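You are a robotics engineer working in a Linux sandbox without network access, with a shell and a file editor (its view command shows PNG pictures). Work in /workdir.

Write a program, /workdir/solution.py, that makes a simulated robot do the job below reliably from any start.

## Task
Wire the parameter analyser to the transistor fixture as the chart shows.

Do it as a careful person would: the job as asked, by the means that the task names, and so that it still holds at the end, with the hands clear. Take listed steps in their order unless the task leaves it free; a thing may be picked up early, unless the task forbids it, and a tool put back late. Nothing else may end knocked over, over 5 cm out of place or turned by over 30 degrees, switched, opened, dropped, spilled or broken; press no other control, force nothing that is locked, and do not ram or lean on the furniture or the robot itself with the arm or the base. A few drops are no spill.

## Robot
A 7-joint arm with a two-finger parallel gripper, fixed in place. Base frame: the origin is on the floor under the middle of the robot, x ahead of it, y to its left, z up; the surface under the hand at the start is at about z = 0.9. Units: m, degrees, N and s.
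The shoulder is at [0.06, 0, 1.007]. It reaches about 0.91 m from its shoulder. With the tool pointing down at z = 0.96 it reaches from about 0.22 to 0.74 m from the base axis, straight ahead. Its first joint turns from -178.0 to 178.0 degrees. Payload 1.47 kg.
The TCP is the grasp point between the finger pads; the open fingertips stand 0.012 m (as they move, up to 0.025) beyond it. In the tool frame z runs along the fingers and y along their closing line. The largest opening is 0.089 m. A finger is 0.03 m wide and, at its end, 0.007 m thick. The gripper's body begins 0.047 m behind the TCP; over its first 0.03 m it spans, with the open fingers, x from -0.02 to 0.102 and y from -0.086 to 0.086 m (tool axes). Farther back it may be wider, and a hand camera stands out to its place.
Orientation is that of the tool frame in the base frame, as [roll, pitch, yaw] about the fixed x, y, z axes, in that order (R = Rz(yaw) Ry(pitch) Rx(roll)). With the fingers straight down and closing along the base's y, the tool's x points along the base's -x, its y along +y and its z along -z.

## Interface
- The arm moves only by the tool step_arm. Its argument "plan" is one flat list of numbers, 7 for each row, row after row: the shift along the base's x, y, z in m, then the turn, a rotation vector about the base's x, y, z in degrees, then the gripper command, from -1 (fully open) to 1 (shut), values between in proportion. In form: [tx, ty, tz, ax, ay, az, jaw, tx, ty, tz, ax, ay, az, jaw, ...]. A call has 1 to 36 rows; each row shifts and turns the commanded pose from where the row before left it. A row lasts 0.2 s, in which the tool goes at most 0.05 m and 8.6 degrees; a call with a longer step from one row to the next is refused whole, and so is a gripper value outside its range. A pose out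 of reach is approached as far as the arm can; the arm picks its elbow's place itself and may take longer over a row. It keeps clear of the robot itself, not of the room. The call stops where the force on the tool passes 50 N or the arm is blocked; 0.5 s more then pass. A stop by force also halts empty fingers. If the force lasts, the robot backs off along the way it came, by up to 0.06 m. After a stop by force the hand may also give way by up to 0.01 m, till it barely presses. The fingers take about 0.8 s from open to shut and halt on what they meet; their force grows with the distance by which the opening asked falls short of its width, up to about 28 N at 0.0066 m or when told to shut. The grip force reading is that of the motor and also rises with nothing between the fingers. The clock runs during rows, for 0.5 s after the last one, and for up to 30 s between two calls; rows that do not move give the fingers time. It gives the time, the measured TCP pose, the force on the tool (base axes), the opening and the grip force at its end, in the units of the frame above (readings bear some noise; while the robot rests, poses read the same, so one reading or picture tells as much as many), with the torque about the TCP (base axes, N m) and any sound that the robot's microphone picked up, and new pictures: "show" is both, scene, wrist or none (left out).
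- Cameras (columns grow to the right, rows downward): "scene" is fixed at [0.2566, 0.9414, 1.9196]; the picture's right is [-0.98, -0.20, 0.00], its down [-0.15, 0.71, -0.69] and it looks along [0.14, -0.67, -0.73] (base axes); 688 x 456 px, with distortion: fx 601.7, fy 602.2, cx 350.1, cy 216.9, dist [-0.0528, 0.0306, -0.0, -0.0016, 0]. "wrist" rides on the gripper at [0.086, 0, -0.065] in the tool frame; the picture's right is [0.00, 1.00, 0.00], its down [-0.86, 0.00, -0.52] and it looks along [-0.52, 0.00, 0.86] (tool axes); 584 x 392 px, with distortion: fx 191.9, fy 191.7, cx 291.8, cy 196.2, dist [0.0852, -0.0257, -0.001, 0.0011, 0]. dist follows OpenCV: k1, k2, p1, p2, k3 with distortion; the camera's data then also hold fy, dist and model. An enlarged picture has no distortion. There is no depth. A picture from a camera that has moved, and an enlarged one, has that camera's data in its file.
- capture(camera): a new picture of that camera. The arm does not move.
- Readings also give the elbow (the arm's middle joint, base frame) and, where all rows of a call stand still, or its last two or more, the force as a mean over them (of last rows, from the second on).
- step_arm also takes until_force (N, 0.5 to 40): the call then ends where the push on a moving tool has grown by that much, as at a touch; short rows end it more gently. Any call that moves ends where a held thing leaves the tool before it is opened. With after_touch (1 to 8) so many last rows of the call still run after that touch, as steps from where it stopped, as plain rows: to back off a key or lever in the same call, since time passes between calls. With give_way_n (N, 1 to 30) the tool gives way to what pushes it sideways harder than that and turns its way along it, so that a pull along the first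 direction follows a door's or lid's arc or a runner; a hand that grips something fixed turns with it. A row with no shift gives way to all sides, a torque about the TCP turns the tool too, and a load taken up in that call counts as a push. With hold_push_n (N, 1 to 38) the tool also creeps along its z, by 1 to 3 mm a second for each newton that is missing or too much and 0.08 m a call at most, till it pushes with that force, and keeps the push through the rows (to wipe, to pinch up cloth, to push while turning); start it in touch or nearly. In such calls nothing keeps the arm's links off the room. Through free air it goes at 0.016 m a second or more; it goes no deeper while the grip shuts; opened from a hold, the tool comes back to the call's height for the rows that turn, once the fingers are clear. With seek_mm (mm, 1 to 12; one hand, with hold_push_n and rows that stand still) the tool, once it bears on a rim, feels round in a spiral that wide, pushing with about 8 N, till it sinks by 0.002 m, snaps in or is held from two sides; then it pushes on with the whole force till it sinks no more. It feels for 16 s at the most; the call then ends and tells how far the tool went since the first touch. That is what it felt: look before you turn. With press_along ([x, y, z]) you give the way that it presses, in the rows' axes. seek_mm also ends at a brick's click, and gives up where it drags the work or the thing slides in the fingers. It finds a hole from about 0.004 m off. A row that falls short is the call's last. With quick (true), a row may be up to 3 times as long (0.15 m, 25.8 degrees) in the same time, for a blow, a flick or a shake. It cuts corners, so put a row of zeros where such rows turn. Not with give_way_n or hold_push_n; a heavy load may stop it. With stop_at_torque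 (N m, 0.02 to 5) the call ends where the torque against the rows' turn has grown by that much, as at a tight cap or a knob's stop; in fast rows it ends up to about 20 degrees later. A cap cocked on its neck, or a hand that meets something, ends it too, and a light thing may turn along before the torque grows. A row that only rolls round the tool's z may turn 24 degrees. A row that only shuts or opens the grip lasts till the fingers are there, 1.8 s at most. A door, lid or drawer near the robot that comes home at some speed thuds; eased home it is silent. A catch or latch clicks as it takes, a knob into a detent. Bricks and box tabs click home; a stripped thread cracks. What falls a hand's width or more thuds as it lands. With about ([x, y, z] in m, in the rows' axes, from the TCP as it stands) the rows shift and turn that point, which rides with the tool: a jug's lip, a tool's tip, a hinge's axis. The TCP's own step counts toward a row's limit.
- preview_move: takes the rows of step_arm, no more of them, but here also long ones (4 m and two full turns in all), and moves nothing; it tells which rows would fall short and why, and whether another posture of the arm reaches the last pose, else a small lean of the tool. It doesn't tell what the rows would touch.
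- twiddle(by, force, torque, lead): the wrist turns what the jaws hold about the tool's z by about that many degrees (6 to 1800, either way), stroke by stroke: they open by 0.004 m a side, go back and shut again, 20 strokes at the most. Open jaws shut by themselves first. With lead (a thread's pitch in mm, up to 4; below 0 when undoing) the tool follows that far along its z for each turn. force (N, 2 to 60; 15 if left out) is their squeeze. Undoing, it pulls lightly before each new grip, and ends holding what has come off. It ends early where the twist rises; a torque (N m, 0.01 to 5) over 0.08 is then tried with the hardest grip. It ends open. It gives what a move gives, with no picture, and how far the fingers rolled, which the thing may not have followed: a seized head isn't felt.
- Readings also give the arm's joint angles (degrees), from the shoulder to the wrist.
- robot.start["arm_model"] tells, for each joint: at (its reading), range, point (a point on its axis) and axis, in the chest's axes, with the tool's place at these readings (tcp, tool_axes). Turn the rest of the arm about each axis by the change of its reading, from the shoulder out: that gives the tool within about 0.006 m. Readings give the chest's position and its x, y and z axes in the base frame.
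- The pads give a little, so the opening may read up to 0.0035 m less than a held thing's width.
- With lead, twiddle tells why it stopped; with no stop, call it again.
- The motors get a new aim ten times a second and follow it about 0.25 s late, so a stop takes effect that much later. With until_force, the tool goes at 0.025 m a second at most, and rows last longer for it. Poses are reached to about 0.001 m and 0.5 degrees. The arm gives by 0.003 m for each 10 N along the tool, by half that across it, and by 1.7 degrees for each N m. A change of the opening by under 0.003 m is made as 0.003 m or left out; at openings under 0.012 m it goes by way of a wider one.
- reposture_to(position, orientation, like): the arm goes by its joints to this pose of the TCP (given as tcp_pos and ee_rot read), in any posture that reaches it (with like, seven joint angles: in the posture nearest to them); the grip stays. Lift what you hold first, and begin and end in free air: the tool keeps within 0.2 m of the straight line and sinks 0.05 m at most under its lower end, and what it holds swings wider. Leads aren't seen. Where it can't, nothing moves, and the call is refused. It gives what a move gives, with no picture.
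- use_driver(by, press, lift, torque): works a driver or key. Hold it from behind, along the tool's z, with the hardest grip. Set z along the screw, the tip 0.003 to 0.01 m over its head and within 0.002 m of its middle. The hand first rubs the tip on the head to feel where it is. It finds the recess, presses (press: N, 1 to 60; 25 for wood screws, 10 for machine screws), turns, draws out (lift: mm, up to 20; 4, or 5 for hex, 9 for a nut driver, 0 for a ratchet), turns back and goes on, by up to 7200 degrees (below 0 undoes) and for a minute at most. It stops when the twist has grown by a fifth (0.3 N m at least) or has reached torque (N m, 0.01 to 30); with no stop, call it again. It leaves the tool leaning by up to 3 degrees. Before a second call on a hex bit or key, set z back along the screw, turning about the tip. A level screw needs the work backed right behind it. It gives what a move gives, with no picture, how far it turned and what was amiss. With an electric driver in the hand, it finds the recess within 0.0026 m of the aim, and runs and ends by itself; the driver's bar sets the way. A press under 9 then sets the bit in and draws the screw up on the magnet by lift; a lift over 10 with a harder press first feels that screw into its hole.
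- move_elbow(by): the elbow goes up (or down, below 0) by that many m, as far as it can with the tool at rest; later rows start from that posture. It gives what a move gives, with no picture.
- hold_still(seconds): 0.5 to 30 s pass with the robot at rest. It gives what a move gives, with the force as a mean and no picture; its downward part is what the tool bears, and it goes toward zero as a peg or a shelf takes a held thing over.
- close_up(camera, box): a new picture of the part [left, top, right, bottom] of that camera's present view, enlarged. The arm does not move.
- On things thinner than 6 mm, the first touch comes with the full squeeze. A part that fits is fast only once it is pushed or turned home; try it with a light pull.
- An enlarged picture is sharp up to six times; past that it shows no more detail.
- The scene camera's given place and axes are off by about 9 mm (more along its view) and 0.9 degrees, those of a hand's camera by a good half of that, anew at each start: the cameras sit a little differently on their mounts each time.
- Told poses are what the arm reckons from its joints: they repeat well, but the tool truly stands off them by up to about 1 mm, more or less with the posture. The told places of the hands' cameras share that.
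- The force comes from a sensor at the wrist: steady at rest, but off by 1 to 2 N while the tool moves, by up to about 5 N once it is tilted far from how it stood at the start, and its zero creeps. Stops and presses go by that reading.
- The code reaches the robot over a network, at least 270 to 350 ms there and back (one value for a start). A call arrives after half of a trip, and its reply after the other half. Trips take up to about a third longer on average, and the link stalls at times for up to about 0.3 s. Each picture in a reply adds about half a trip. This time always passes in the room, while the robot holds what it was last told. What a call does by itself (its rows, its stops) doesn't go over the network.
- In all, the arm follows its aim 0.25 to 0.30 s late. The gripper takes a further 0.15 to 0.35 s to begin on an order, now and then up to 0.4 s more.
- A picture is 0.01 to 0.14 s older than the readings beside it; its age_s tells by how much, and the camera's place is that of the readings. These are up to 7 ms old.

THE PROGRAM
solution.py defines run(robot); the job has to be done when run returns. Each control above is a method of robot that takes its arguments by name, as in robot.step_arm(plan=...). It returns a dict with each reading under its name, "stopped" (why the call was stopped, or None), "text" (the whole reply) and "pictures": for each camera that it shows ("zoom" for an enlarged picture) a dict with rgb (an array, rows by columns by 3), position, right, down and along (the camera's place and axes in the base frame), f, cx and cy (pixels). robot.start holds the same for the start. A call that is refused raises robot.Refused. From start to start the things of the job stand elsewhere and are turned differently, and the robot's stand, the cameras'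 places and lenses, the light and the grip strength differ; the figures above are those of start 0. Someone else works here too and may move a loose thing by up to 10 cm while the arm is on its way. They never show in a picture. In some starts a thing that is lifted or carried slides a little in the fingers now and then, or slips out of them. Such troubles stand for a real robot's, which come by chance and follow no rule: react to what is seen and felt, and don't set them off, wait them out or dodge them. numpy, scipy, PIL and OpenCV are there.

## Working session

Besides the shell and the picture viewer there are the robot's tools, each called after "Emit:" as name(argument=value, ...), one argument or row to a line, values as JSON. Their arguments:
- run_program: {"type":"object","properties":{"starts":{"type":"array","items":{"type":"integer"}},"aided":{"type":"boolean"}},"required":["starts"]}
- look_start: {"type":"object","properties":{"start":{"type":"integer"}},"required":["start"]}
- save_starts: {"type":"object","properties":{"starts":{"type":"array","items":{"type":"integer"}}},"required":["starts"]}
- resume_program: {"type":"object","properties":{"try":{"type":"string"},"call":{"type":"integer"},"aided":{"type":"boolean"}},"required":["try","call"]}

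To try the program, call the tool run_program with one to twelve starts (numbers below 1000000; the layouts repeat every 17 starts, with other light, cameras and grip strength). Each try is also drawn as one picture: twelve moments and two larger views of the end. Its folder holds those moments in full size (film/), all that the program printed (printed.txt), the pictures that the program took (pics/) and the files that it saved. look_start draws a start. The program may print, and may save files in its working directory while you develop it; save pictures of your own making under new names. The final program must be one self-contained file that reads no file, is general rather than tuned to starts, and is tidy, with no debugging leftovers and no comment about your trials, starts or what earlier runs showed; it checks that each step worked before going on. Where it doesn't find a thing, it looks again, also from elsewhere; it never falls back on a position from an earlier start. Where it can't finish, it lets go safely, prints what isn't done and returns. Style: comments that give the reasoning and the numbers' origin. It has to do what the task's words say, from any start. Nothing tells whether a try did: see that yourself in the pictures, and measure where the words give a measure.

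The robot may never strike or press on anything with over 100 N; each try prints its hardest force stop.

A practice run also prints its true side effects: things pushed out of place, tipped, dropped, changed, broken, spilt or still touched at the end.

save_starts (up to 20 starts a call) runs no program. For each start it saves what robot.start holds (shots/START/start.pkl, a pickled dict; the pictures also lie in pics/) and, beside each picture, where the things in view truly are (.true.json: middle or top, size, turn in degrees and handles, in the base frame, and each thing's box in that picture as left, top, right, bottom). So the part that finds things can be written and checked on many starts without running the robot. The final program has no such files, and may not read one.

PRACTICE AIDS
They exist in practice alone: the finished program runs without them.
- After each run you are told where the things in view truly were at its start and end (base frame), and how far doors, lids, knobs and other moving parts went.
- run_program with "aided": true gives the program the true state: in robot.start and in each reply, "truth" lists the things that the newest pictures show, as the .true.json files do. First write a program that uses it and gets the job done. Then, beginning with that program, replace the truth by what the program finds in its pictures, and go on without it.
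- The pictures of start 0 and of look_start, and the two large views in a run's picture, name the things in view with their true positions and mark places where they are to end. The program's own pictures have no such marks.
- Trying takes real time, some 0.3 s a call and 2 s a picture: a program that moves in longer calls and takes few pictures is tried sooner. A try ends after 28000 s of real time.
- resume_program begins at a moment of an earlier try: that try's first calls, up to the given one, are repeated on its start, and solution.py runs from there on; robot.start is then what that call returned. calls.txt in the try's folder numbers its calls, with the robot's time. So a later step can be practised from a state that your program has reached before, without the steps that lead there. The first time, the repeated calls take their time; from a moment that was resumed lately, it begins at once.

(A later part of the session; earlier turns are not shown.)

```bash
cd /workdir && wc -l src/*.py && cat src/g_wire.py
```

```text
   129 src/a_geometry.py
   203 src/b_arm.py
   187 src/c_boxes.py
   127 src/d_bench.py
    27 src/dev.py
   216 src/e_plugs.py
   443 src/f_handle.py
   345 src/g_wire.py
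   176 src/h_free.py
   125 src/i_chart.py
    32 src/j_main.py
  2010 total
# ---------------------------------------------------------------- plugging in

# Where the pin's tip stands in the tool frame after a firm grasp, and how deep it goes when seated.
USUAL_TIP, SEATED_DEPTH = np.array([0.0125, 0.0, 0.0495]), 0.0142
# The socket's spring holds a plug up at the first depth. One with a cord squeezed under it may
# click all the same, but stays 2 to 3 mm short and so doesn't reach the second.
BOUND_DEPTH, LEAST_DEPTH = 0.0103, 0.0132
# A plug that runs true passes the spring at 10 to 24 N. From about 34 N it slides in the fingers, and
# the bent arm would drive them onto the box; so a plug that resists is gripped anew, not forced.
MOST_PUSH = 26
# The ways (back, left) by which the pin brushes cords off a socket before the third and the
# fourth push. They keep clear of the plugs beside it and of the clamp on the fixture.
SWEEPS = ((), (), ((0.024, 0), (0, 0), (-0.03, 0.022), (-0.04, 0), (-0.03, -0.022), (-0.008, 0)),
          ((-0.03, 0), (0.018, 0.007), (0.024, 0), (0.018, -0.007)))
# The arm yields about half a millimetre for each newton; a little less is safe to correct by.
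YIELD = np.array([0.00025, 0.00025, 0.00045])
# Where along the hand to set the pin down. Feeling round finds the hole from about 5 mm off.
PROBES = (0.0005, 0.0065, -0.0055)
BLOCKED = "a cord stays under it"


class Wirer(Handler):
    """Takes plugs to their sockets."""

    def __init__(self, arm):
        super().__init__(arm)
        # Leads that have been held upright for long; their cords keep the bend.
        self.bent = set()
        self.faults = []

    def routes(self, grasp, box, index, tip=USUAL_TIP):
        """Poses that bring a plug from its grasp to just over a socket: the short way round, then the long."""
        swing = wrap(self.azimuth - grasp.azimuth)
        for way in (1, -1) if swing < 0 else (-1, 1):
            # Twenty degrees off square keep the last joint off its stop.
            axes = lean(box.azimuth + 160 * way, PICK_TILT - 90)
            over = box.socket(index) - axes @ tip
            front = over + UP * 0.07 - heading(box.azimuth) * 0.12
            turning = [grasp.pose(0.12, self.on_table(front - 0.05 * self.ahead), swing + way * angle)
                       for angle in (0, 90) if way * swing > 0]
            yield [grasp.pose(0.04), *turning, (front, axes), (over + UP * 0.07, axes), (over + UP * 0.014, axes)]

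    def push(self, zero, over):
        """Push the held plug down step by step; over is the hand's place with an upright pin on the
        socket's mouth. Gives 'seated', 'missed', 'jammed' (in the mouth) or 'stuck'."""
        arm = self.arm
        square = arm.axes
        arm.shift(-UP * 0.022, step=0.003, until_force=2.5)
        record = []  # dev
        force, depth, limit = 0.0, 0.0, MOST_PUSH
        sought = rocked = False
        for _ in range(18):
            if not sought and force > 3.5 and depth < 0.0025:
                sought = True
                arm.send([np.zeros(6)] * 3, hold_push_n=5, seek_mm=6, press_along=[0, 0, -1])
                arm.take_reading(arm.look())
                record.append('S')  # dev
            elif not rocked and force > 13:
                # A pin that is a little askew binds; rocking it round lets it find its line.
                rocked, pivot = True, arm.place + arm.axes @ USUAL_TIP + UP * 0.006
                tilts = [turn(heading(way), 2.0) for way in range(0, 361, 45)] + [np.eye(3)]
                arm.move(*[(pivot + tilt @ (arm.place - pivot), tilt @ arm.axes) for tilt in tilts], step=0.001)
                record.append('R')  # dev
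            else:
                # The arm bends under the push. Following the side force and undoing the turn keep the pin square.
                bent = Rotation.from_matrix(square @ arm.tool_axes.T).as_rotvec(degrees=True)
                arm.send([np.r_[(arm.force - zero) * YIELD * [1, 1, 0] - UP * 0.0025, 0.8 * bent]])
            force, depth = (arm.force - zero)[2], (over - arm.tcp)[2]
            record.append(f"{depth * 1000:.1f}:{force:.0f}({np.hypot(*(arm.force - zero)[:2]):.0f})")  # dev
            # In its socket the pin goes 4 mm deep at once, and 8 mm by about 10 N.
            missed, jammed = sought and depth < 0.0025, force > 15 and depth < 0.006
            if depth > BOUND_DEPTH + 0.0015:
                # Past the spring it needs no more force, unless a cord lies under it.
                limit = min(limit, max(force + 4, 19))
            if ("snap" in arm.heard or missed or jammed or force > limit
                    or depth > SEATED_DEPTH + 0.006 or arm.width < SQUARE_HOLD[0]):
                break
        # Take the strain out of the arm, short of pulling at the plug.
        for _ in range(2):
            arm.move((arm.place + (arm.force - zero - UP * 2) * YIELD, square), step=0.01)
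        result = "seated" if "snap" in arm.heard else "missed" if missed else "jammed" if jammed else "stuck"
        log('push', result, *record)
        return result

    def straighten(self, over):
        """A plug that leans in the fingers jams in the socket's mouth. Under a push it drops in
        as the hand swings about the pin's tip toward its proper place; True if it did."""
        arm = self.arm
        axis = arm.axes[:, 1] * np.sign((over - arm.look().tcp) @ np.cross(arm.axes[:, 1], UP))
        arm.shift(-UP * 0.005, step=0.002)
        pivot, load, tilt = arm.place + arm.axes @ USUAL_TIP, arm.force[2], turn(axis, 3)
        for _ in range(7):
            arm.move((pivot + tilt @ (arm.place - pivot), tilt @ arm.axes), step=0.001)
            log('swung', arm.force, load, (arm.tcp + arm.tool_axes @ USUAL_TIP - pivot) * 1000, axis)
            if arm.force[2] < load - 4:
                self.press_home()
                return True
        return False

    def seat(self, tip, box, index):
        """Get the plug that is held over a socket into it: 'seated', or what went wrong."""
        arm, axes, back = self.arm, self.arm.axes, heading(box.azimuth)
        # Between the pads the plug can be out of place only along the hand.
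        along = np.cross(axes[:, 1], UP)
        along *= np.sign(along @ back)
        zero, arm.heard = arm.force, ""

        def pin_at(offset, height):
            return box.socket(index) + offset + UP * height - axes @ tip, axes

        def lift(height):
            self.carry((np.r_[arm.place[:2], pin_at(0.0, height)[0][2]], axes), step=0.005)

        def go_exactly(pose):
            self.carry(pose, step=0.01)
            arm.take_reading(arm.look())
            arm.move(pose, step=0.005)

        for sweep in SWEEPS:
            # A touch on the top tells how far the pin reaches; a plug that has slid far is taken anew.
            lift(0.014)
            self.carry(pin_at(back * 0.018, 0.009))
            arm.move(pin_at(back * 0.018, -0.008), step=0.002, until_force=3)
            longer = (arm.look().tcp - pin_at(back * 0.018, 0.0)[0])[2]
            log('touch', round(longer * 1000, 1))
            if not -0.005 < longer < 0.007:
                return "it sits badly in the fingers"
            tip = tip - UP @ axes * longer
            if sweep:
                # Going up first frees any cord that the plug has been holding down.
                way = [box.point(*point) - box.centre for point in sweep]
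                lift(0.06)
                self.carry(pin_at(way[0], 0.06), pin_at(way[0], 0.012), step=0.01)
                self.carry(*[pin_at(offset, 0.002) for offset in way], step=0.005, until_force=3)
                log('swept', arm.reply['stopped'])
            over = pin_at(0.0, 0.0)[0]
            for probe in PROBES:
                lift(0.006)
                go_exactly(pin_at(probe * along, 0.006))
                result = self.push(zero, over)
                if result != "missed":
                    break
            if result == "seated":
                self.press_home()
                depth = (over - arm.look().tcp)[2]
                log('depth', round(depth * 1000, 1))
                if depth > LEAST_DEPTH:
                    return result
            elif result == "missed" or arm.width < SQUARE_HOLD[0] or (result == "jammed" and not self.straighten(over)):
                return "its pin did not enter"
            # Let go, the plug stands up straight in its socket; so it is taken anew there.
            tip = USUAL_TIP
            arm.grip(0.021)
            go_exactly(pin_at(0.0, -BOUND_DEPTH))
            arm.grip(0.0)
            if not self.pluck(zero):
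                # A very tight socket lifts its box before it lets go; the plug gets a last push and stays.
                if self.push(zero, pin_at(0.0, 0.0)[0]) != "seated":
                    self.faults.append(f"the plug in {box.socket_name(index)} did not click home")
                self.press_home()
                return "seated"
        return BLOCKED

    def pluck(self, zero):
        """Pull the held plug out, so briskly that the light box can't follow; True if it came."""
        self.arm.shift(UP * 0.022)
        came = (zero - self.arm.force)[2] < 6
        log('plucked', self.arm.heard, self.arm.force - zero)
        if came:
            self.arm.heard = ""
        else:
            self.arm.shift(-UP * 0.022, step=0.002)
        return came

    def press_home(self):
        """A plug clicks about a millimetre short of its seat, and slides on at 10 N."""
        before = self.arm.tcp  # dev
        self.arm.shift(-UP * 0.014, step=0.002, until_force=13)
        log('pressed', ((before - self.arm.tcp)[2] * 1000).round(1), self.arm.force)

    def way_in(self, pose):
        """The poses by which the open hand comes to a plug that stands in a socket."""
        place, axes = pose
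        return [(place - axes[:, 2] * 0.11 + UP * 0.09, axes), (place - axes[:, 2] * 0.05, axes)]

    def insert(self, grasp, route, tip, box, index):
        """Seat the held plug in its socket and leave it there; if it won't go, lay it back."""
        arm, passed, result = self.arm, [], None
        for pose in route:
            if not self.draw(pose):
                result = "its lead is caught"
            elif arm.width > SQUARE_HOLD[1]:
                result = "it is skew in the fingers"
            if result:
                break
            passed.append(pose)
        else:
            result = self.seat(tip, box, index)
            if result == "seated":
                arm.grip(0.024)
                arm.move(*self.way_in((arm.place, route[-1][1]))[::-1])
                return
            self.carry((np.r_[arm.place[:2], route[-2][0][2]], route[-2][1]), step=0.01)
        for pose in passed[:len(route) - 1][::-1]:
            self.draw(pose)
        self.lay_down(grasp, grasp.point)
        if result == BLOCKED:
            self.unblock(box, index)
        raise Trouble(f"the plug did not go into the {box.name}: {result}")

    def unblock(self, box, index):
        """Take out the plug whose cord keeps springing back over a socket; it is put in again later.
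        Cords arch toward the other box, so it is the nearest one on the outer side."""
        side = 1 if box is self.boxes[0] else -1
        outer = [other for other in box.plugged if (index - other) * side > 0]
        if outer:
            self.unplug(box, min(outer, key=lambda other: abs(index - other)), box.point(-0.22, -0.07 * side), side)

    def unplug(self, box, index, place, side):
        """Pull a plug out again and lay it at a place on the bench, pointing to this side."""
        arm, grasp = self.arm, Grasp(self.on_table(place), self.azimuth + 90 * side)
        for _, *route in self.routes(grasp, box, index):
            seated = (route[-1][0] - UP * (0.014 + SEATED_DEPTH), route[-1][1])
            approach = [grasp.pose(0.2), *route[:-2], *self.way_in(seated)]
            if self.stage(*approach, seated):
                break
        else:
            raise Trouble(f"the plug in the {box.name} is out of reach")
        arm.opening = 0.024
        arrived = arm.move(*approach)
        arm.take_reading(arm.look())
        zero = arm.force
        if arrived and arm.move(seated, step=0.005, until_force=6):
            arm.grip(0.0)
        if not (ANY_HOLD[0] < arm.width < SQUARE_HOLD[1] and self.pluck(zero)):
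            raise Trouble(f"the plug in the {box.name} did not come out")
        self.bent.add(box.plugged.pop(index))
        log('unplugged')
        for pose in (*route[-2::-1], grasp.pose(0.3)):
            self.draw(pose)
        self.lay_down(grasp, grasp.point)

    def connect(self, colour, box, index):
        """One attempt to get one of this lead's plugs into a socket, or at least nearer to that."""
        def foreseen(plug):
            grasp = next(self.plug_grasps(plug, True))
            return [grasp.pose(), *next(self.routes(grasp, box, index))]

        plug = self.locate(colour, 1 if box is self.boxes[0] else -1, foreseen)
        if not plug:
            if not self.haul(colour):
                if not self.seated_ends(colour):
                    raise Trouble(f"the {colour} lead was not found")
                # Drawn across the bench by its seated end, the lead brings the lost plug into the open.
                analyser, fixture = self.boxes
                near_fixture = fixture.outside(self.lost_at) < analyser.outside(self.lost_at)
                away, side = (analyser, 1) if near_fixture else (fixture, -1)
                self.unplug(*self.seated_ends(colour)[0], away.point(-0.27, side * 0.19), side)
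            return
        ready = not (self.is_tucked(plug) or self.tries(plug.centre) % 4)
        grasps = list(filter(self.promising, self.plug_grasps(plug, True))) if ready else []
        for way, grasp in product((0, 1), grasps):
            if self.can_go(grasp.pose(0.07), grasp.pose(), *list(self.routes(grasp, box, index))[way]):
                break
        else:
            return self.relocate(plug)
        view = self.take(grasp, SQUARE_HOLD, colour in self.bent)
        tip = grasp.point + PIN_TIP * heading(grasp.azimuth) + UP * PLUG_WIDTH / 2
        tip = (tip - view.tcp) @ view.tool_axes * [1, 0, 1]
        log('tip', tip * 1000, 'way', way)
        self.bent.add(colour)
        self.insert(grasp, list(self.routes(grasp, box, index, tip))[way], tip, box, index)
        self.bent.remove(colour)
        box.plugged[index] = colour

    def wire(self, ends):
        """Make these connections (colour, box, socket) lead by lead; one that keeps resisting is left open."""
        for colour in dict.fromkeys(end[0] for end in ends):
            for attempt in range(14):
                still_open = [end for end in ends if end[0] == colour and end[2] not in end[1].plugged]
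                if still_open:
                    end = still_open[attempt // 7 % len(still_open)]
                    log('=====', colour, end[1].name, end[2])
                    self.persist(lambda: self.connect(*end), 1)
                if self.snagged:
                    self.snagged = False
                    for box in self.boxes:
                        self.unpinch(box, [colour])

    def lying_plugs(self):
        """From a new map: the places of each colour's plugs on the bench."""
        self.overlook()
        bench = self.map.on_bench(0.0)
        return {colour: [plug.centre for plug in self.mapped_plugs(colour) if self.map.at(bench, plug.centre) > 0.5][:2]
                for colour in COLOURS}

    def layering(self):
        """For each lead, those that lie on top of it."""
        plugs = self.lying_plugs()
        # From nearer to the robot the fingers hide no cord. Eight close-ups show the crossings sharply.
        place, axes = self.high_pose(self.azimuth)
        self.arm.move((place - 0.12 * self.ahead, axes))
        middle = self.on_table(np.mean([box.point(-BOX_FRONT, 0.0) for box in self.boxes], axis=0))
        views = [self.arm.look_at([middle - self.ahead * (front + a) + self.left * (left + b)
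                                   for a in (0, 0.19) for b in (0, 0.26)])
                 for front in (0.0, 0.18) for left in (-0.5, -0.25, 0.0, 0.25)]
        on_top = cords_on_top(Patch(views, self.map.grid, self.hidden), plugs)
        log('on top', {k: v for k, v in on_top.items() if v}, 'unseen', [k for k, v in plugs.items() if len(v) < 2])
        return on_top

    def in_order(self, ends, on_top):
        """The connections lead by lead. Leads go from the boxes outward, so that no loose one gets
        buried; but each waits for those on top of it, which it would carry onto the boxes."""
        plugs = {colour: np.array(places or [np.zeros(3)]) for colour, places in self.lying_plugs().items()}
        order, met = [], set()

        def queue(colour):
            if colour not in met:
                met.add(colour)
                for upper in on_top[colour]:
                    queue(upper)
                order.append(colour)

        def drag(colour, box, index):
            return np.linalg.norm(plugs[colour] - box.socket(index), axis=1).max()

        for colour in sorted(COLOURS, key=lambda lead: (not self.seated_ends(lead), self.in_front(plugs[lead]).mean())):
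            queue(colour)
        log('order', order)
        # Of a lead's two ends, that one goes first which drags the other plug the least.
        return sorted(ends, key=lambda end: (order.index(end[0]), drag(*end)))

    def inspect(self, box):
        """The sockets that have lost their plug; cords may hide one, so look from three sides."""
        empty = set()
        self.go_over()
        for aside in (0.0, 0.1, -0.1):
            self.arm.move(camera_pose(box.point(-0.22, aside) + UP * 0.24, box.azimuth, 28))
            view = self.arm.look_at(box.corners())
            # A bare socket matches by over 0.9, and one with a plug in it by under 0.8.
            empty |= {index for index in box.plugged if spot_socket(view, box.socket(index), 0.002)[1] > 0.85}
            log('stands', box.name, [round(spot_socket(view, box.socket(index), 0.002)[1], 2) for index in range(SOCKETS)])
        return empty
```

```bash
cd /workdir && cat src/f_handle.py
```

```text
# ---------------------------------------------------------------- handling leads on the table

# The hand takes a lying plug leaning this far toward its pin. Turned by a right angle, it then
# leans 40 degrees the other way with the pin down, and the cord leaves freely beside the fingers.
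PICK_TILT = 50
# The finger corner that is lowest in that lean, and the place along the plug where it goes.
FINGER_CORNER, CORNER_ALONG = np.array([-0.015, 0.0, 0.024]), -0.010
# What the opening reads with a plug gripped squarely, with one gripped anyhow, and with a cord.
SQUARE_HOLD, ANY_HOLD, CORD_HOLD = (0.0115, 0.0142), (0.010, 0.03), (0.0012, 0.0045)
# A free lead drags with under 1 N and the reading strays by 2 N; a box turns from 6 N on.
MOST_PULL = 4.5
# On a cord, a box's corner mostly gives way at 20 to 25 N; only where it doesn't is it pushed harder.
NUDGE_LIMITS = (28, 30, 32, 34, 36)
# A box has to end within 5 cm of its place, and one push shifts its middle by up to 15 mm.
MOST_SHIFT = 0.027
# A plug nearer than this to the line of the boxes' faces may have its cord under their edge.
TUCKED = 0.04
# How far a plug can lie from the socket of its other end with some slack left in the 0.6 m cord.
TETHER = 0.48


class Grasp:
    """A way to take what lies at a point of the table: the hand leans by tilt toward the azimuth,
    is rolled about that direction, and sets its lowest corner down this far along from the point."""

    def __init__(self, point, azimuth, tilt=PICK_TILT, roll=0, opening=0.022, along=CORNER_ALONG):
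        self.point, self.azimuth, self.tilt, self.roll = point, azimuth, tilt, roll
        self.opening, self.along = opening, along

    def pose(self, height=0.0, point=None, swing=0.0):
        """The tool's pose at this height over the grasp, or over another point and swung round."""
        way = heading(self.azimuth + swing)
        axes = turn(way, self.roll) @ lean(self.azimuth + swing, self.tilt)
        # Rolled, one finger's outer edge meets the table first.
        height += (self.opening / 2 + 0.007) * abs(np.sin(np.radians(self.roll)))
        return (self.point if point is None else point) + self.along * way + UP * height - axes @ FINGER_CORNER, axes

    def meets(self, points, margin=0.0015):
        """Which of these points lie in the fingers or between them."""
        place, axes = self.pose()
        x, y, z = ((points - place) @ axes).T
        return np.any([(np.abs(x) < wide + margin) & (np.abs(y) < outer + margin) & (z < end + margin)
                       for _, wide, _, outer, _, end in hand_blocks(self.opening)[:2]], axis=0)


class Handler(Bench):
    """Finds leads on the table, takes them up and lays them down. side is +1 for left, -1 for right."""

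    def __init__(self, arm):
        super().__init__(arm)
        self.map = None
        # What the last close look showed of the other leads: their plugs, and points of their cords.
        self.plugs_near, self.cords_near = [], np.zeros((0, 3))
        self.tried_places, self.failed_grasps, self.false_plugs = [], [], []
        # Where a lead last slipped out, and whether one has lately caught on something.
        self.lost_at, self.snagged = arm.tcp, False

    def on_table(self, point):
        return np.r_[point[:2], self.table]

    def room(self, points):
        """Level distance from the nearer box."""
        return np.min([box.outside(points) for box in self.boxes], axis=0)

    def in_front(self, points):
        """Distance in front of the line of the nearer box's face."""
        analyser, fixture = self.boxes
        return -BOX_FRONT - np.where(analyser.outside(points) < fixture.outside(points),
                                     analyser.local(points)[..., 0], fixture.local(points)[..., 0])

    def beyond(self, points):
        """Distance outward from the boxes' outer sides, below 0 within their span."""
        analyser, fixture = self.boxes
        return np.maximum(analyser.local(points)[..., 1], -fixture.local(points)[..., 1]) - BOX_HALF_WIDTH

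    def seated_ends(self, colour):
        return [(box, index) for box in self.boxes for index, plugged in box.plugged.items() if plugged == colour]

    def tries(self, point, within=0.015):
        """How often a lead has been taken at this point; if it lies there still, another way is due."""
        return sum(np.linalg.norm((point - place)[:2]) < within for place in self.tried_places)

    def clearance(self, pose, opening):
        """How far the hand in this pose keeps from the boxes and the plugs that stand in them."""
        points = pose[0] + np.vstack([block_points(block, 0.01) for block in hand_blocks(opening)]) @ pose[1].T
        gaps = []
        for box in self.boxes:
            over = box.local(points)[:, 2]
            gaps.append(np.maximum(box.outside(points), over).min())
            for index in box.plugged:
                aside = np.linalg.norm((points - box.socket(index))[:, :2], axis=1)
                gaps.append(np.maximum(aside - 0.009, over - STANDING_HEIGHT).min())
        return min(gaps)

    def can_go(self, *poses):
        return self.chain.strain(self.arm.joints, poses, self.table) < 1

    def stage(self, *poses):
        """Take, high over the bench, the posture from which these poses go best; True if there is one."""
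        start = self.high_pose(azimuth_of(poses[0][1][:, 0]))
        strain, joints = self.chain.best_posture([start, *poses], self.table)
        log('strain', strain)
        return strain < 1 and self.arm.reposture(*start, joints)

    def withdraw(self):
        """Let go and lift the hand clear of everything."""
        arm = self.arm
        if arm.opening == 0.0:
            arm.grip(arm.width + 0.011)
        arm.shift(UP * max(self.table + 0.24 - arm.place[2], 0.0))

    def persist(self, step, attempts):
        """Repeat a step until it goes through; True if it did."""
        for _ in range(attempts):
            try:
                step()
                return True
            except (Trouble, self.arm.robot.Refused):
                log('TROUBLE', __import__('sys').exc_info()[1])
                self.withdraw()
        return False

    # -------- looking

    def overlook(self, aside=0.0):
        """From above: check the boxes, and map the table with a sharper picture of each half."""
        self.arm.opening = 0.012
        self.go_over()
        self.arm.move(self.high_pose(self.azimuth, aside))
        view = self.arm.look()
        if self.follow_boxes(view):
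            self.arm.move(self.high_pose(self.azimuth, aside))
            view = self.arm.look()
        level = UP * (self.table + PLUG_WIDTH / 2)
        halves = [self.arm.look_at([self.ahead * ahead + self.left * left * side + level
                                    for ahead in (0.26, 0.68) for left in (-0.03, 0.57)]) for side in (1, -1)]
        grid = level_grid(self.ahead * 0.5 + level, self.azimuth, 0.32, 0.62, 0.0015)
        self.map = Patch([view, *halves], grid, self.hidden)

    def mapped_plugs(self, colour):
        """What the map shows of this colour's plugs in front of the boxes or beside them, best first."""
        # A stretch of cord scores about 0.5, tape on the floor up to 0.65, and a plug over 0.7.
        least = np.where(self.map.on_bench(0.01), 0.5, 0.68)
        return [plug for plug in find_plugs(self.map, colour, 0.002, 0.5)
                if plug.score > self.map.at(least, plug.centre) and self.room(plug.centre) < 0.45
                and self.in_front(plug.centre) > -(BOX_FRONT + BOX_BACK) * (self.beyond(plug.centre) > 0)]

    def look_down(self, point, azimuth, half, then=()):
        """The table round a point from close above, in a posture that suits the poses to come; or None."""
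        point = self.on_table(point) + UP * 0.008
        for toward, tilt, after in ((azimuth, 0, then), (azimuth, 0, ()),
                                    (self.azimuth, 0, ()), (self.azimuth, 25, ())):
            # The fingertips show just below the picture's middle, so the aim is a little short.
            aim = point - 0.012 * heading(toward)
            pose = camera_pose(aim - max(0.21, 2.2 * half) * lean(toward, tilt)[:, 2], toward, tilt)
            if self.clearance(pose, 0.012) > 0.015 and self.stage(pose, *after) and self.arm.move(pose):
                grid = level_grid(point, toward, half, 1.45 * half, half / 120)
                view = self.arm.look_at(grid[::len(grid) - 1, ::grid.shape[1] - 1])
                self.arm.take_reading(view)
                return Patch([view], grid, self.hidden)
        return None

    def plugs_in(self, patch, colour):
        """The plugs of this colour in a close look; black and white ones must show their pin."""
        plugs = [plug for plug in find_plugs(patch, colour, 0.0007, 0.6 if colour in HUES else 0.5)
                 if colour in HUES or patch.shows_pin(plug)]
        # A plug's relief and cord, with their shadow, can pass for a second plug that points backward.
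        return [plug for rank, plug in enumerate(plugs)
                if all(np.linalg.norm(plug.centre - better.point(-0.03)) > 0.025 for better in plugs[:rank])]

    def is_tucked(self, plug):
        return self.in_front(plug.centre) < TUCKED and self.tries(plug.centre) < 3

    def locate(self, colour, side, then):
        """A lying plug of this colour, seen from close by, or None. A tucked one comes first, since
        pulling at its other end would jam it against a box; then the one on this side."""
        def merit(plug):
            doubts = sum(other.colour == colour and np.linalg.norm(other.centre - plug.centre) < 0.02
                         for other in self.false_plugs)
            return (min(plug.score, 0.75) + 0.15 * side * (plug.centre @ self.left)
                    + 0.2 * self.is_tucked(plug) * (plug.score > 0.6)
                    + 0.3 * self.map.at(bench, plug.centre) - 0.15 * doubts)

        for aside in (0.0, 0.2 * side, -0.2 * side):
            self.overlook(aside)
            bench = self.map.on_bench(0.0)
            plugs = self.mapped_plugs(colour)
            log('rough', [(p.centre, round(p.azimuth, 1), round(p.score, 2)) for p in plugs[:4]])
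            for rough in sorted(plugs, key=merit, reverse=True)[:3]:
                patch = self.look_down(rough.centre, rough.azimuth, 0.06, then(rough))
                found = [plug for plug in (self.plugs_in(patch, colour) if patch else [])
                         if np.linalg.norm(plug.centre - rough.centre) < 0.035]
                log('close', [(p.centre, round(p.azimuth, 1), round(p.score, 2)) for p in found[:2]])
                if found:
                    self.plugs_near = [plug for other in COLOURS for plug in self.plugs_in(patch, other)
                                       if np.linalg.norm(plug.centre - found[0].centre) > 0.008]
                    self.cords_near = patch.foreign(colour)
                    log('others', [(p.colour, p.centre, round(p.azimuth, 1), round(p.score, 2)) for p in self.plugs_near])
                    return found[0]
                self.false_plugs.append(rough)
                self.withdraw()
        return None

    # -------- taking

    def promising(self, grasp):
        """Whether the hand has room for a grasp, and none like it has failed."""
        tops = [np.minimum(plug.top(), [np.inf, np.inf, self.table + PLUG_WIDTH]) for plug in self.plugs_near]
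        failed = any(np.linalg.norm(grasp.point - other.point) < 0.005 and abs(wrap(grasp.azimuth - other.azimuth)) < 15
                     for other in self.failed_grasps)
        return (not failed and self.clearance(grasp.pose(), grasp.opening) > 0.005
                and not any(grasp.meets(top).any() for top in tops))

    def crowding(self, grasp):
        """About how many millimetres of other leads' cords lie under the fingertips or between them."""
        points = self.cords_near * [1, 1, 0] + UP * (self.table + CORD_WIDTH)
        return len(np.unique(np.rint(points[grasp.meets(points)] * 1000), axis=0)) / (CORD_WIDTH * 1000)

    def plug_grasps(self, plug, firm):
        """Grasps of a plug, best first. One that lies skew to the fingers squares itself as they shut.
        A firm grasp is good for plugging in; the others hold less, but do to move the plug."""
        def awkwardness(choice):
            flip, tilt, roll, skew = choice
            # Rolled far, one finger only catches the plug's upper edge.
            return flip / 180 + abs(tilt - PICK_TILT) / 60 + (roll / 7) ** 2 + abs(skew) / 10

        choices = (product([0], [PICK_TILT], [0], range(-30, 31, 10)) if firm else
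                   product((0, 180), (60, PICK_TILT, 30, 15, 0), (0, 10, -10, 15, -15, 20, -20), range(-40, 41, 10)))
        for flip, tilt, roll, skew in sorted(choices, key=awkwardness):
            for opening in (0.022, 0.019):
                yield Grasp(self.on_table(plug.centre), plug.azimuth + flip + skew, tilt, roll,
                            opening + 0.0004 * abs(skew))

    def cord_grasp(self, colour, near, apart=0.0):
        """A pinch of this colour's cord as near to a point as there is room, but this far from it; or None."""
        self.go_over()
        patch = self.look_down(near, self.azimuth, 0.11)
        if not patch:
            return None
        self.plugs_near, self.cords_near = [], patch.foreign(colour)
        choices = []
        for point, azimuth in list(zip(*find_cord(patch, colour)))[::6]:
            distance = np.linalg.norm((point - near)[:2])
            for flip in (0, 180) if distance > apart and self.room(point) > 0.02 else ():
                grasp = Grasp(self.on_table(point), azimuth + flip, 0, 0, 0.013, FINGER_CORNER[0])
                # Another cord under the fingertips would hold them off the table.
                choices.append((distance + 0.01 * min(self.crowding(grasp), 12) + 0.1 * self.tries(point)
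                                + abs(wrap(grasp.azimuth - self.azimuth)) * 1e-4, grasp))
        for _, grasp in sorted(choices, key=lambda choice: choice[0]):
            if self.promising(grasp) and self.can_go(grasp.pose(0.07), grasp.pose()):
                log('cord grasp', grasp.point, grasp.azimuth, len(choices))
                return grasp
        return None

    def take(self, grasp, hold, flatten=False):
        """Feel for the table, shut the fingers and check the opening; gives the view at that moment."""
        arm = self.arm
        log('take', grasp.point, 'az', round(grasp.azimuth), 'tilt', grasp.tilt, 'roll', grasp.roll, 'open', grasp.opening, 'crowding', round(self.crowding(grasp), 1))
        self.tried_places.append(grasp.point)
        arm.opening = grasp.opening
        if arm.move(grasp.pose(0.07), grasp.pose(0.022)):
            arm.move(grasp.pose(-0.005), step=0.003, until_force=3)
        landed = (arm.tcp - grasp.pose()[0])[2]
        log('landed', round(landed * 1000, 1))
        # On a neighbouring cord the fingers still reach the plug; on a plug they don't.
        if landed < 0.007:
            # A cord that lies close beside the plug would come along, so the fingers shut above it.
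            low = landed < 0.003 and hold is not CORD_HOLD
            raised = low and (flatten or self.crowding(grasp) > 3)
            arm.shift(UP * (0.0007 + CORD_WIDTH * raised))
            arm.grip(0.0, show="wrist")
            if arm.width > hold[1] and low and not raised:
                arm.grip(grasp.opening)
                arm.shift(UP * CORD_WIDTH)
                arm.grip(0.0, show="wrist")
            log('width', arm.width)
            if hold[0] < arm.width < hold[1]:
                if flatten:
                    # A plug that stands nose-down on its bent cord turns flat between the pads.
                    before = arm.tcp  # dev
                    arm.shift(-UP * 0.008, step=0.001, until_force=14, show="wrist")
                    log('flattened', ((before - arm.tcp)[2] * 1000).round(1), arm.force)
                view = View(arm.reply["pictures"]["wrist"], arm.mount)
                if flatten:
                    arm.shift(UP * 0.004)
                return view
        self.failed_grasps.append(grasp)
        raise Trouble("the fingers did not get hold of the lead")

    def carry(self, *poses, step=0.025, **options):
        """Move with a lead in the fingers; True if nothing stopped the arm."""
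        arrived = self.arm.move(*poses, step=step, **options)
        if self.arm.width < CORD_HOLD[0]:
            self.lost_at = self.arm.tcp
            raise Trouble("the lead slipped out")
        return arrived

    def draw(self, *poses):
        """Carry a lead that may catch on something; False if it did, and then the pull is eased."""
        arm, start = self.arm, self.arm.place
        for pose in poses:
            # The force reading strays by up to 5 N as the hand turns, so a wide turn takes several calls.
            for station in stations((arm.place, arm.axes), pose, 24):
                if not self.carry(station, step=0.02, until_force=MOST_PULL):
                    log('caught', arm.force, arm.tcp)
                    self.snagged, back = True, (start - arm.place) * [1, 1, 0]
                    arm.shift(back * 0.01 / max(np.linalg.norm(back), 0.01))
                    return False
        return True

    def lay_down(self, grasp, point, swing=0.0):
        """Set the held lead down at a point, or short of it where its cord comes taut."""
        self.draw(grasp.pose(0.03, point, swing))
        self.arm.shift(UP * (grasp.pose(-0.003)[0] - self.arm.place)[2], step=0.004, until_force=2.5)
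        self.withdraw()

    # -------- making room

    def free_place(self, plug, azimuth):
        """The least cluttered place nearby for a plug that is to lie at this azimuth."""
        grid, cell = self.map.grid, self.map.cell
        down, right = cell * np.mgrid[-30:31, -30:31]
        c, s = np.cos(np.radians(azimuth - self.map.azimuth)), np.sin(np.radians(azimuth - self.map.azimuth))
        window = np.float32((np.abs(down * c + right * s) < 0.035) & (np.abs(down * s - right * c) < 0.02))
        cover = np.maximum(self.map.anything(), 0.3 * ~self.map.seen)
        clutter = cv2.filter2D(np.float32(cover), -1, window / window.sum())
        way = (grid - plug.centre) * [1, 1, 0]
        distance = np.linalg.norm(way, axis=-1)
        # The hand needs 9 cm in front of the boxes.
        allowed = (self.in_front(grid) > 0.09) & (self.in_front(grid) < 0.24) & (distance > 0.04)
        allowed &= self.map.on_bench(0.06) & (self.beyond(grid) < max(self.beyond(plug.centre), 0.04))
        for box, index in self.seated_ends(plug.colour):
            allowed &= np.linalg.norm((grid - box.socket(index))[..., :2], axis=-1) < TETHER
        # The open fingers need 5 cm beside other plugs, and where a grasp has been tried it may fail again.
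        taken = [other.centre for colour in COLOURS for other in self.mapped_plugs(colour)[:2]] + self.tried_places[-3:]
        near = np.min([np.linalg.norm((grid - point)[..., :2], axis=-1) for point in [plug.centre, *taken]], axis=0)
        # Pushed backward, the cord would buckle and tip the plug.
        backward = np.maximum(-way @ heading(azimuth), 0)
        cost = 3 * clutter + distance + 1.5 * backward + ramp(near, 0.055, 0.03) + 10 * ~allowed
        return self.on_table(grid[np.unravel_index(np.argmin(cost), cost.shape)])

    def relocate(self, plug):
        """Move a plug to where the hand can take it firmly: by its body, or else by its cord."""
        # It lies best along the bench, pointing away from where the rest of its lead is.
        seated = [box for box, _ in self.seated_ends(plug.colour)]
        side = (1 if seated[0] is self.boxes[1] else -1) if seated else np.sign(wrap(plug.azimuth - self.azimuth))
        error = wrap(self.azimuth + 90 * side - plug.azimuth)
        swing = np.clip(error - np.clip(error, -15, 15), -75, 75)
        place = self.free_place(plug, plug.azimuth + swing)
        log('relocate to', place, 'swing', swing, 'failures', self.tries(plug.centre))
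        grasps = filter(self.promising, self.plug_grasps(plug, False))
        for grasp in islice(grasps, 30 if self.tries(plug.centre) % 3 < 2 else 0):
            poses = grasp.pose(0.07), grasp.pose(), grasp.pose(0.03, place, swing)
            if self.can_go(*poses) or self.stage(*poses):
                self.take(grasp, ANY_HOLD)
                break
        else:
            self.withdraw()
            self.tried_places.append(plug.centre)
            grasp = self.cord_grasp(plug.colour, plug.point(-0.02), 0.035)
            if not grasp:
                self.withdraw()
                return self.haul(plug.colour)
            self.take(grasp, CORD_HOLD)
            # Near its plug the cord is stiff enough to take the plug along.
            place, swing = self.on_table(grasp.point + place - plug.centre), 0.0
        # Straight out from the boxes first, so as not to cut a corner.
        out = grasp.point - self.ahead * max(0.06 - self.in_front(grasp.point), 0.0)
        self.draw(grasp.pose(0.006), grasp.pose(0.02, out), grasp.pose(0.03, place, swing))
        self.lay_down(grasp, place, swing)

    def haul(self, colour):
        """Draw a lead into the open by its cord, when its plug is hidden, lies on a box or hangs off
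        the table; False if no place is left at which to try that."""
        anchors = [box.socket(index) for box, index in self.seated_ends(colour)] or [box.centre for box in self.boxes]
        goal = self.on_table(np.mean(anchors, axis=0) - self.ahead * (BOX_FRONT + 0.17))
        points = find_cord(self.map, colour)[0]
        points = points[(self.in_front(points) > 0.05) & (self.map.at(self.map.on_bench(0.04), points) > 0.5)]
        # What is farthest from the goal is nearest to the loose end. Places that led to nothing are passed over.
        points = [point for point in points if not self.tries(point, 0.05)]
        if not points:
            return False
        self.tried_places.append(max(points, key=lambda point: min(np.linalg.norm(point - goal), TETHER)))
        grasp = self.cord_grasp(colour, self.tried_places[-1])
        if not grasp:
            return False
        self.take(grasp, CORD_HOLD)
        # Held high, the cord draws its plug over whatever else stands on the box.
        self.draw(grasp.pose(0.04), grasp.pose(0.14, (grasp.point + goal) / 2), grasp.pose(0.1, goal))
        self.lay_down(grasp, goal)
        return True

    # -------- a box that stands on a cord

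    def front_strip(self, box):
        """The table along a box's face, seen from the front, and how far left each of its columns lies."""
        self.go_over()
        self.face(self.on_table(box.point(-BOX_FRONT, 0.0)), self.azimuth, 25, 0.3)
        middle = self.on_table(box.point(-BOX_FRONT - 0.05, 0.0)) + UP * 0.002
        grid = level_grid(middle, box.azimuth, 0.05, BOX_HALF_WIDTH + 0.02, 0.0008)
        view = self.arm.look_at(grid[::len(grid) - 1, ::grid.shape[1] - 1])
        return Patch([view], grid, lambda view, points: box.outside(points) < 0.001), box.local(grid[0])[:, 1]

    def pinched_side(self, box, colours):
        """The side at which a cord of these colours runs under a box's front edge; 0 if none does."""
        patch, across = self.front_strip(box)
        within = np.abs(across) < BOX_HALF_WIDTH
        for colour in colours:
            found = patch.paint(colour) > 0.5
            touching = (found & (box.outside(patch.grid) < 0.003)).any(axis=0) & within
            if touching.any(): log('touching', box.name, colour, touching.sum() * patch.cell, across[touching][[0, -1]])  # dev
            # A cord that only hangs down the face covers less than this.
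            if touching.sum() * patch.cell > 0.008:
                # It goes on under the box on the side where it is no longer seen.
                stretches, _ = ndimage.label((touching | ~found.any(axis=0)) & within)
                return np.sign(across[np.isin(stretches, stretches[touching])].mean())
        return 0

    def nudge(self, box, side, limit):
        """Push a corner of a box back by about 2 cm. The fingers slide up its face meanwhile,
        so that their friction takes weight off the cord."""
        arm, axes = self.arm, lean(box.azimuth, 30)
        tip = axes @ (FINGER_CORNER * [-1, 1, 1])
        start, end = ((box.point(back - BOX_FRONT, side * (BOX_HALF_WIDTH - 0.023)) - UP * below - tip, axes)
                      for back, below in ((-0.008, 0.028), (0.028, 0.008)))
        above = (start[0] + UP * 0.08 - self.ahead * 0.03, axes)
        arm.opening = PLUG_WIDTH
        if not (self.stage(above, start, end) and arm.move(above) and arm.move(start, step=0.01, until_force=4)):
            raise Trouble(f"the face of the {box.name} is out of reach")
        arm.move(end, step=0.0012, until_force=limit)
        log('nudged', side, arm.force, arm.tcp - end[0])
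        arm.move(start, above, step=0.02)
        self.overlook()

    def unpinch(self, box, colours):
        """Push a box off any cord of these colours that it stands on, as far as it may leave its place."""
        for limit in NUDGE_LIMITS:
            side = np.linalg.norm(box.centre - box.home) < MOST_SHIFT and self.pinched_side(box, colours)
            log('pinch', side)
            if not (side and self.persist(lambda: self.nudge(box, side, limit), 1)):
                return
```

```bash
cd /workdir && cat src/b_arm.py && cat mk.sh && cat e_main.py
```

```text
# ---------------------------------------------------------------- the arm

class Arm:
    """Moves the tool through absolute poses; keeps the commanded pose, which the rows shift."""

    def __init__(self, robot):
        self.robot = robot
        self.reply = robot.start
        self.lens = robot.start["pictures"]["wrist"]
        self.mount = np.zeros(6)
        self.opening = robot.start["gripper_width"]
        self.heard = ""
        self.take_reading()

    def take_reading(self, view=None):
        """Go on from where the tool is. The readings' noise is about 1 mm at the fingertips,
        so before fine work this is done with a picture, whose pose has none."""
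        self.place, self.axes = (view.tcp, view.tool_axes) if view else (self.tcp, self.tool_axes)

    @property
    def tcp(self):
        return np.array(self.reply["tcp_pos"])

    @property
    def tool_axes(self):
        return Rotation.from_euler("xyz", self.reply["ee_rot"], degrees=True).as_matrix()

    @property
    def force(self):
        return np.array(self.reply["wrist_force"])

    @property
    def width(self):
        return self.reply["gripper_width"]

    @property
    def joints(self):
        return np.array(self.reply["joint angles"])

    def send(self, rows, **options):
        """Run rows of (shift, turn); True if they all ran."""
        jaw = float(np.clip(1 - 2 * self.opening / MAX_OPENING, -1, 1))
        for first in range(0, len(rows), 36):
            part = rows[first:first + 36]
            plan = [float(number) for row in part for number in (*row, jaw)]
            self.reply = self.robot.step_arm(plan=plan, **options)
            self.heard += str(self.reply.get("heard") or "")
            for row in part:
                self.place = self.place + row[:3]
                self.axes = Rotation.from_rotvec(row[3:], degrees=True).as_matrix() @ self.axes
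            # Rows that fall short are not reported as a stop, but leave the tool elsewhere too.
            short = "out of reach" in self.reply["text"] or np.linalg.norm(self.tcp - self.place) > 0.04
            if self.reply["stopped"] or short:
                self.take_reading()
                return False
        return True

    def move(self, *poses, step=0.04, **options):
        """Go straight from pose to pose (place, axes); True if nothing stopped the arm."""
        rows, place, axes = [], self.place, self.axes
        for next_place, next_axes in poses:
            shift = next_place - place
            rotation = Rotation.from_matrix(next_axes @ axes.T).as_rotvec(degrees=True)
            count = int(np.ceil(max(np.linalg.norm(shift) / step, np.linalg.norm(rotation) / 8, 1)))
            rows += [np.r_[shift, rotation] / count] * count
            place, axes = next_place, next_axes
        return self.send(rows, **options)

    def shift(self, by, **options):
        return self.move((self.place + by, self.axes), **options)

    def grip(self, opening, **options):
        self.opening = opening
        self.send([np.zeros(6)], **options)

    def reposture(self, place, axes, joints):
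        """Go by the joints, which also undoes any twisted posture; True if the arm could."""
        angles = Rotation.from_matrix(axes).as_euler("xyz", degrees=True)
        try:
            self.reply = self.robot.reposture_to(position=[float(v) for v in place],
                                                 orientation=[float(v) for v in angles],
                                                 like=[float(v) for v in joints])
        except self.robot.Refused:
            return False
        self.take_reading()
        return not self.reply["stopped"]

    def look(self):
        return View(self.robot.capture(camera="wrist")["pictures"]["wrist"], self.mount)

    def expected_view(self):
        """The hand camera as it stands now, for aiming a close-up."""
        right, down, along = (self.tool_axes @ CAMERA_AXES).T
        place = self.tcp + self.tool_axes @ CAMERA_PLACE
        return View(dict(self.lens, position=place, right=right, down=down, along=along), self.mount)

    def look_at(self, points):
        """A close-up that holds these points, at most six times enlarged (no sharper beyond)."""
        pixels = self.expected_view().project(np.reshape(points, (-1, 3)))
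        size = np.array(self.lens["rgb"].shape[1::-1], float)
        low, high = np.clip(pixels.min(0), 0, size), np.clip(pixels.max(0), 0, size)
        half = size / 2 * max(((high - low) / size).max(), 1 / 6)
        middle = np.clip((low + high) / 2, half, size - half)
        box = [int(round(v)) for v in (*(middle - half), *(middle + half))]
        return View(self.robot.close_up(camera="wrist", box=box)["pictures"]["zoom"], self.mount)


def camera_pose(place, azimuth, tilt):
    """The tool pose that puts the hand camera here, looking tilt degrees from straight down."""
    axes = lean(azimuth, tilt + CAMERA_SQUINT)
    return place - axes @ CAMERA_PLACE, axes


def hand_blocks(opening):
    """The hand as blocks (x, y and z ranges in the tool frame), measured from pictures of it."""
    w = opening / 2
    finger = [(-0.016, 0.016, w, w + 0.007, -0.021, 0.024),
              (-0.008, 0.008, w, w + 0.014, -0.021, 0.013),
              (-0.014, 0.014, w, w + 0.018, -0.030, -0.016),
              (-0.007, 0.007, w, w + 0.035, -0.046, -0.028),
              (-0.008, 0.008, w, w + 0.053, -0.068, -0.042)]
    body = [(-0.025, 0.025, -0.053, 0.053, -0.080, -0.047),
            (-0.038, 0.038, -0.053, 0.053, -0.155, -0.080),
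            (-0.058, -0.035, -0.013, 0.013, -0.126, -0.086),
            (0.020, 0.102, -0.020, 0.020, -0.095, -0.050),
            (-0.050, 0.050, -0.050, 0.050, -0.300, -0.155)]
    return finger + [(x0, x1, -y1, -y0, z0, z1) for x0, x1, y0, y1, z0, z1 in finger] + body


def block_points(block, spacing):
    spans = [np.linspace(low, high, int((high - low) / spacing) + 2) for low, high in np.reshape(block, (3, 2))]
    return np.stack(np.meshgrid(*spans), -1).reshape(-1, 3)


# The camera mast on the robot's own stand, and how far the elbow's middle must keep from it.
MAST, MAST_CLEARANCE = np.array([-0.095, 0.16]), 0.125


class Chain:
    """The arm's joints, to foresee the postures that a path will bring."""

    def __init__(self, start):
        model = start["arm_model"]
        chest, chest_axes = np.array(start["chest position"]), np.array(start["chest axes"]).T
        self.zero, self.limits = np.array(model["at"]), np.array(model["range"])
        self.points = chest + np.array(model["point"]) @ chest_axes.T
        self.directions = np.array(model["axis"]) @ chest_axes.T
        self.tcp = chest + chest_axes @ model["tcp"]
        self.axes = chest_axes @ np.array(model["tool_axes"]).T

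    def forward(self, joints):
        turns = Rotation.from_rotvec(self.directions * (joints - self.zero)[:, None], degrees=True).as_matrix()
        rotation, shift, points, directions = np.eye(3), np.zeros(3), [], []
        for point, direction, own in zip(self.points, self.directions, turns):
            points.append(rotation @ point + shift)
            directions.append(rotation @ direction)
            rotation = rotation @ own
            shift = points[-1] - rotation @ point
        return rotation @ self.tcp + shift, rotation @ self.axes, np.array(points), np.array(directions)

    def reach(self, joints, place, axes):
        """The joints for a pose by the least motion, which is how the arm chooses too; or None."""
        for _ in range(25):
            tcp, tool, points, directions = self.forward(joints)
            error = np.r_[place - tcp, Rotation.from_matrix(axes @ tool.T).as_rotvec()]
            if np.abs(error).max() < 0.001:
                return joints
            jacobian = np.vstack([np.cross(directions, tcp - points).T, directions.T])
            change = jacobian.T @ np.linalg.solve(jacobian @ jacobian.T + 1e-4 * np.eye(6), error)
            joints = joints + np.degrees(change) * min(1.0, 0.3 / np.abs(change).max())
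        return None

    def strain(self, joints, poses, floor):
        """How awkward the way through these poses is: under 1 it is safe, and 0 is easy."""
        worst = 0.0
        for pose in poses:
            for station in stations(self.forward(joints)[:2], pose, 14, 0.06):
                joints = self.reach(joints, *station)
                if joints is None:
                    return np.inf
                elbow = self.forward(joints)[2][2:4]
                margin = np.minimum(joints - self.limits[:, 0], self.limits[:, 1] - joints).min()
                worst = max(worst, 1 - (margin - 6) / 24, 1 - (elbow[:, 2].min() - floor - 0.17) / 0.1,
                            1 - (np.linalg.norm(elbow[:, :2] - MAST, axis=1).min() - MAST_CLEARANCE) / 0.05)
        return worst

    def best_posture(self, poses, floor):
        """The strain and the joints of the best elbow swing to begin these poses with."""
        place, axes = poses[0]
        bearing = azimuth_of(place)
        roll = wrap(bearing - azimuth_of(axes[:, 0]))
        best = (np.inf, None)
        for swing in (0, 25, -25, 50, -50, 80, -80):
            joints = self.reach(np.array([bearing + swing, -30, -swing, 100, 0, 80, roll]), place, axes)
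            if joints is not None:
                strain = self.strain(joints, poses, floor) + abs(swing) / 500
                if strain < best[0]:
                    best = (strain, joints)
            if best[0] < 0.25:
                break
        return best


#!/bin/sh
# usage: mk.sh [experiment.py]  (dev build) ; mk.sh final
cd /workdir
if [ "$1" = final ]; then python3 strip.py; else cat src/[a-z]_*.py src/dev.py $1 > solution.py; fi
python3 -m py_compile solution.py && wc -l solution.py
import traceback
_run=run
_CAP=3200
class _Stop(BaseException): pass
_send=Arm.send
def _capped(self,rows,**o):
    if self.reply['t']>_CAP: raise _Stop()
    return _send(self,rows,**o)
Arm.send=_capped
def run(robot):
    try: _run(_Proxy(robot))
    except _Stop: print('CAP')
    except Exception: log(traceback.format_exc()); print('EXC')
```

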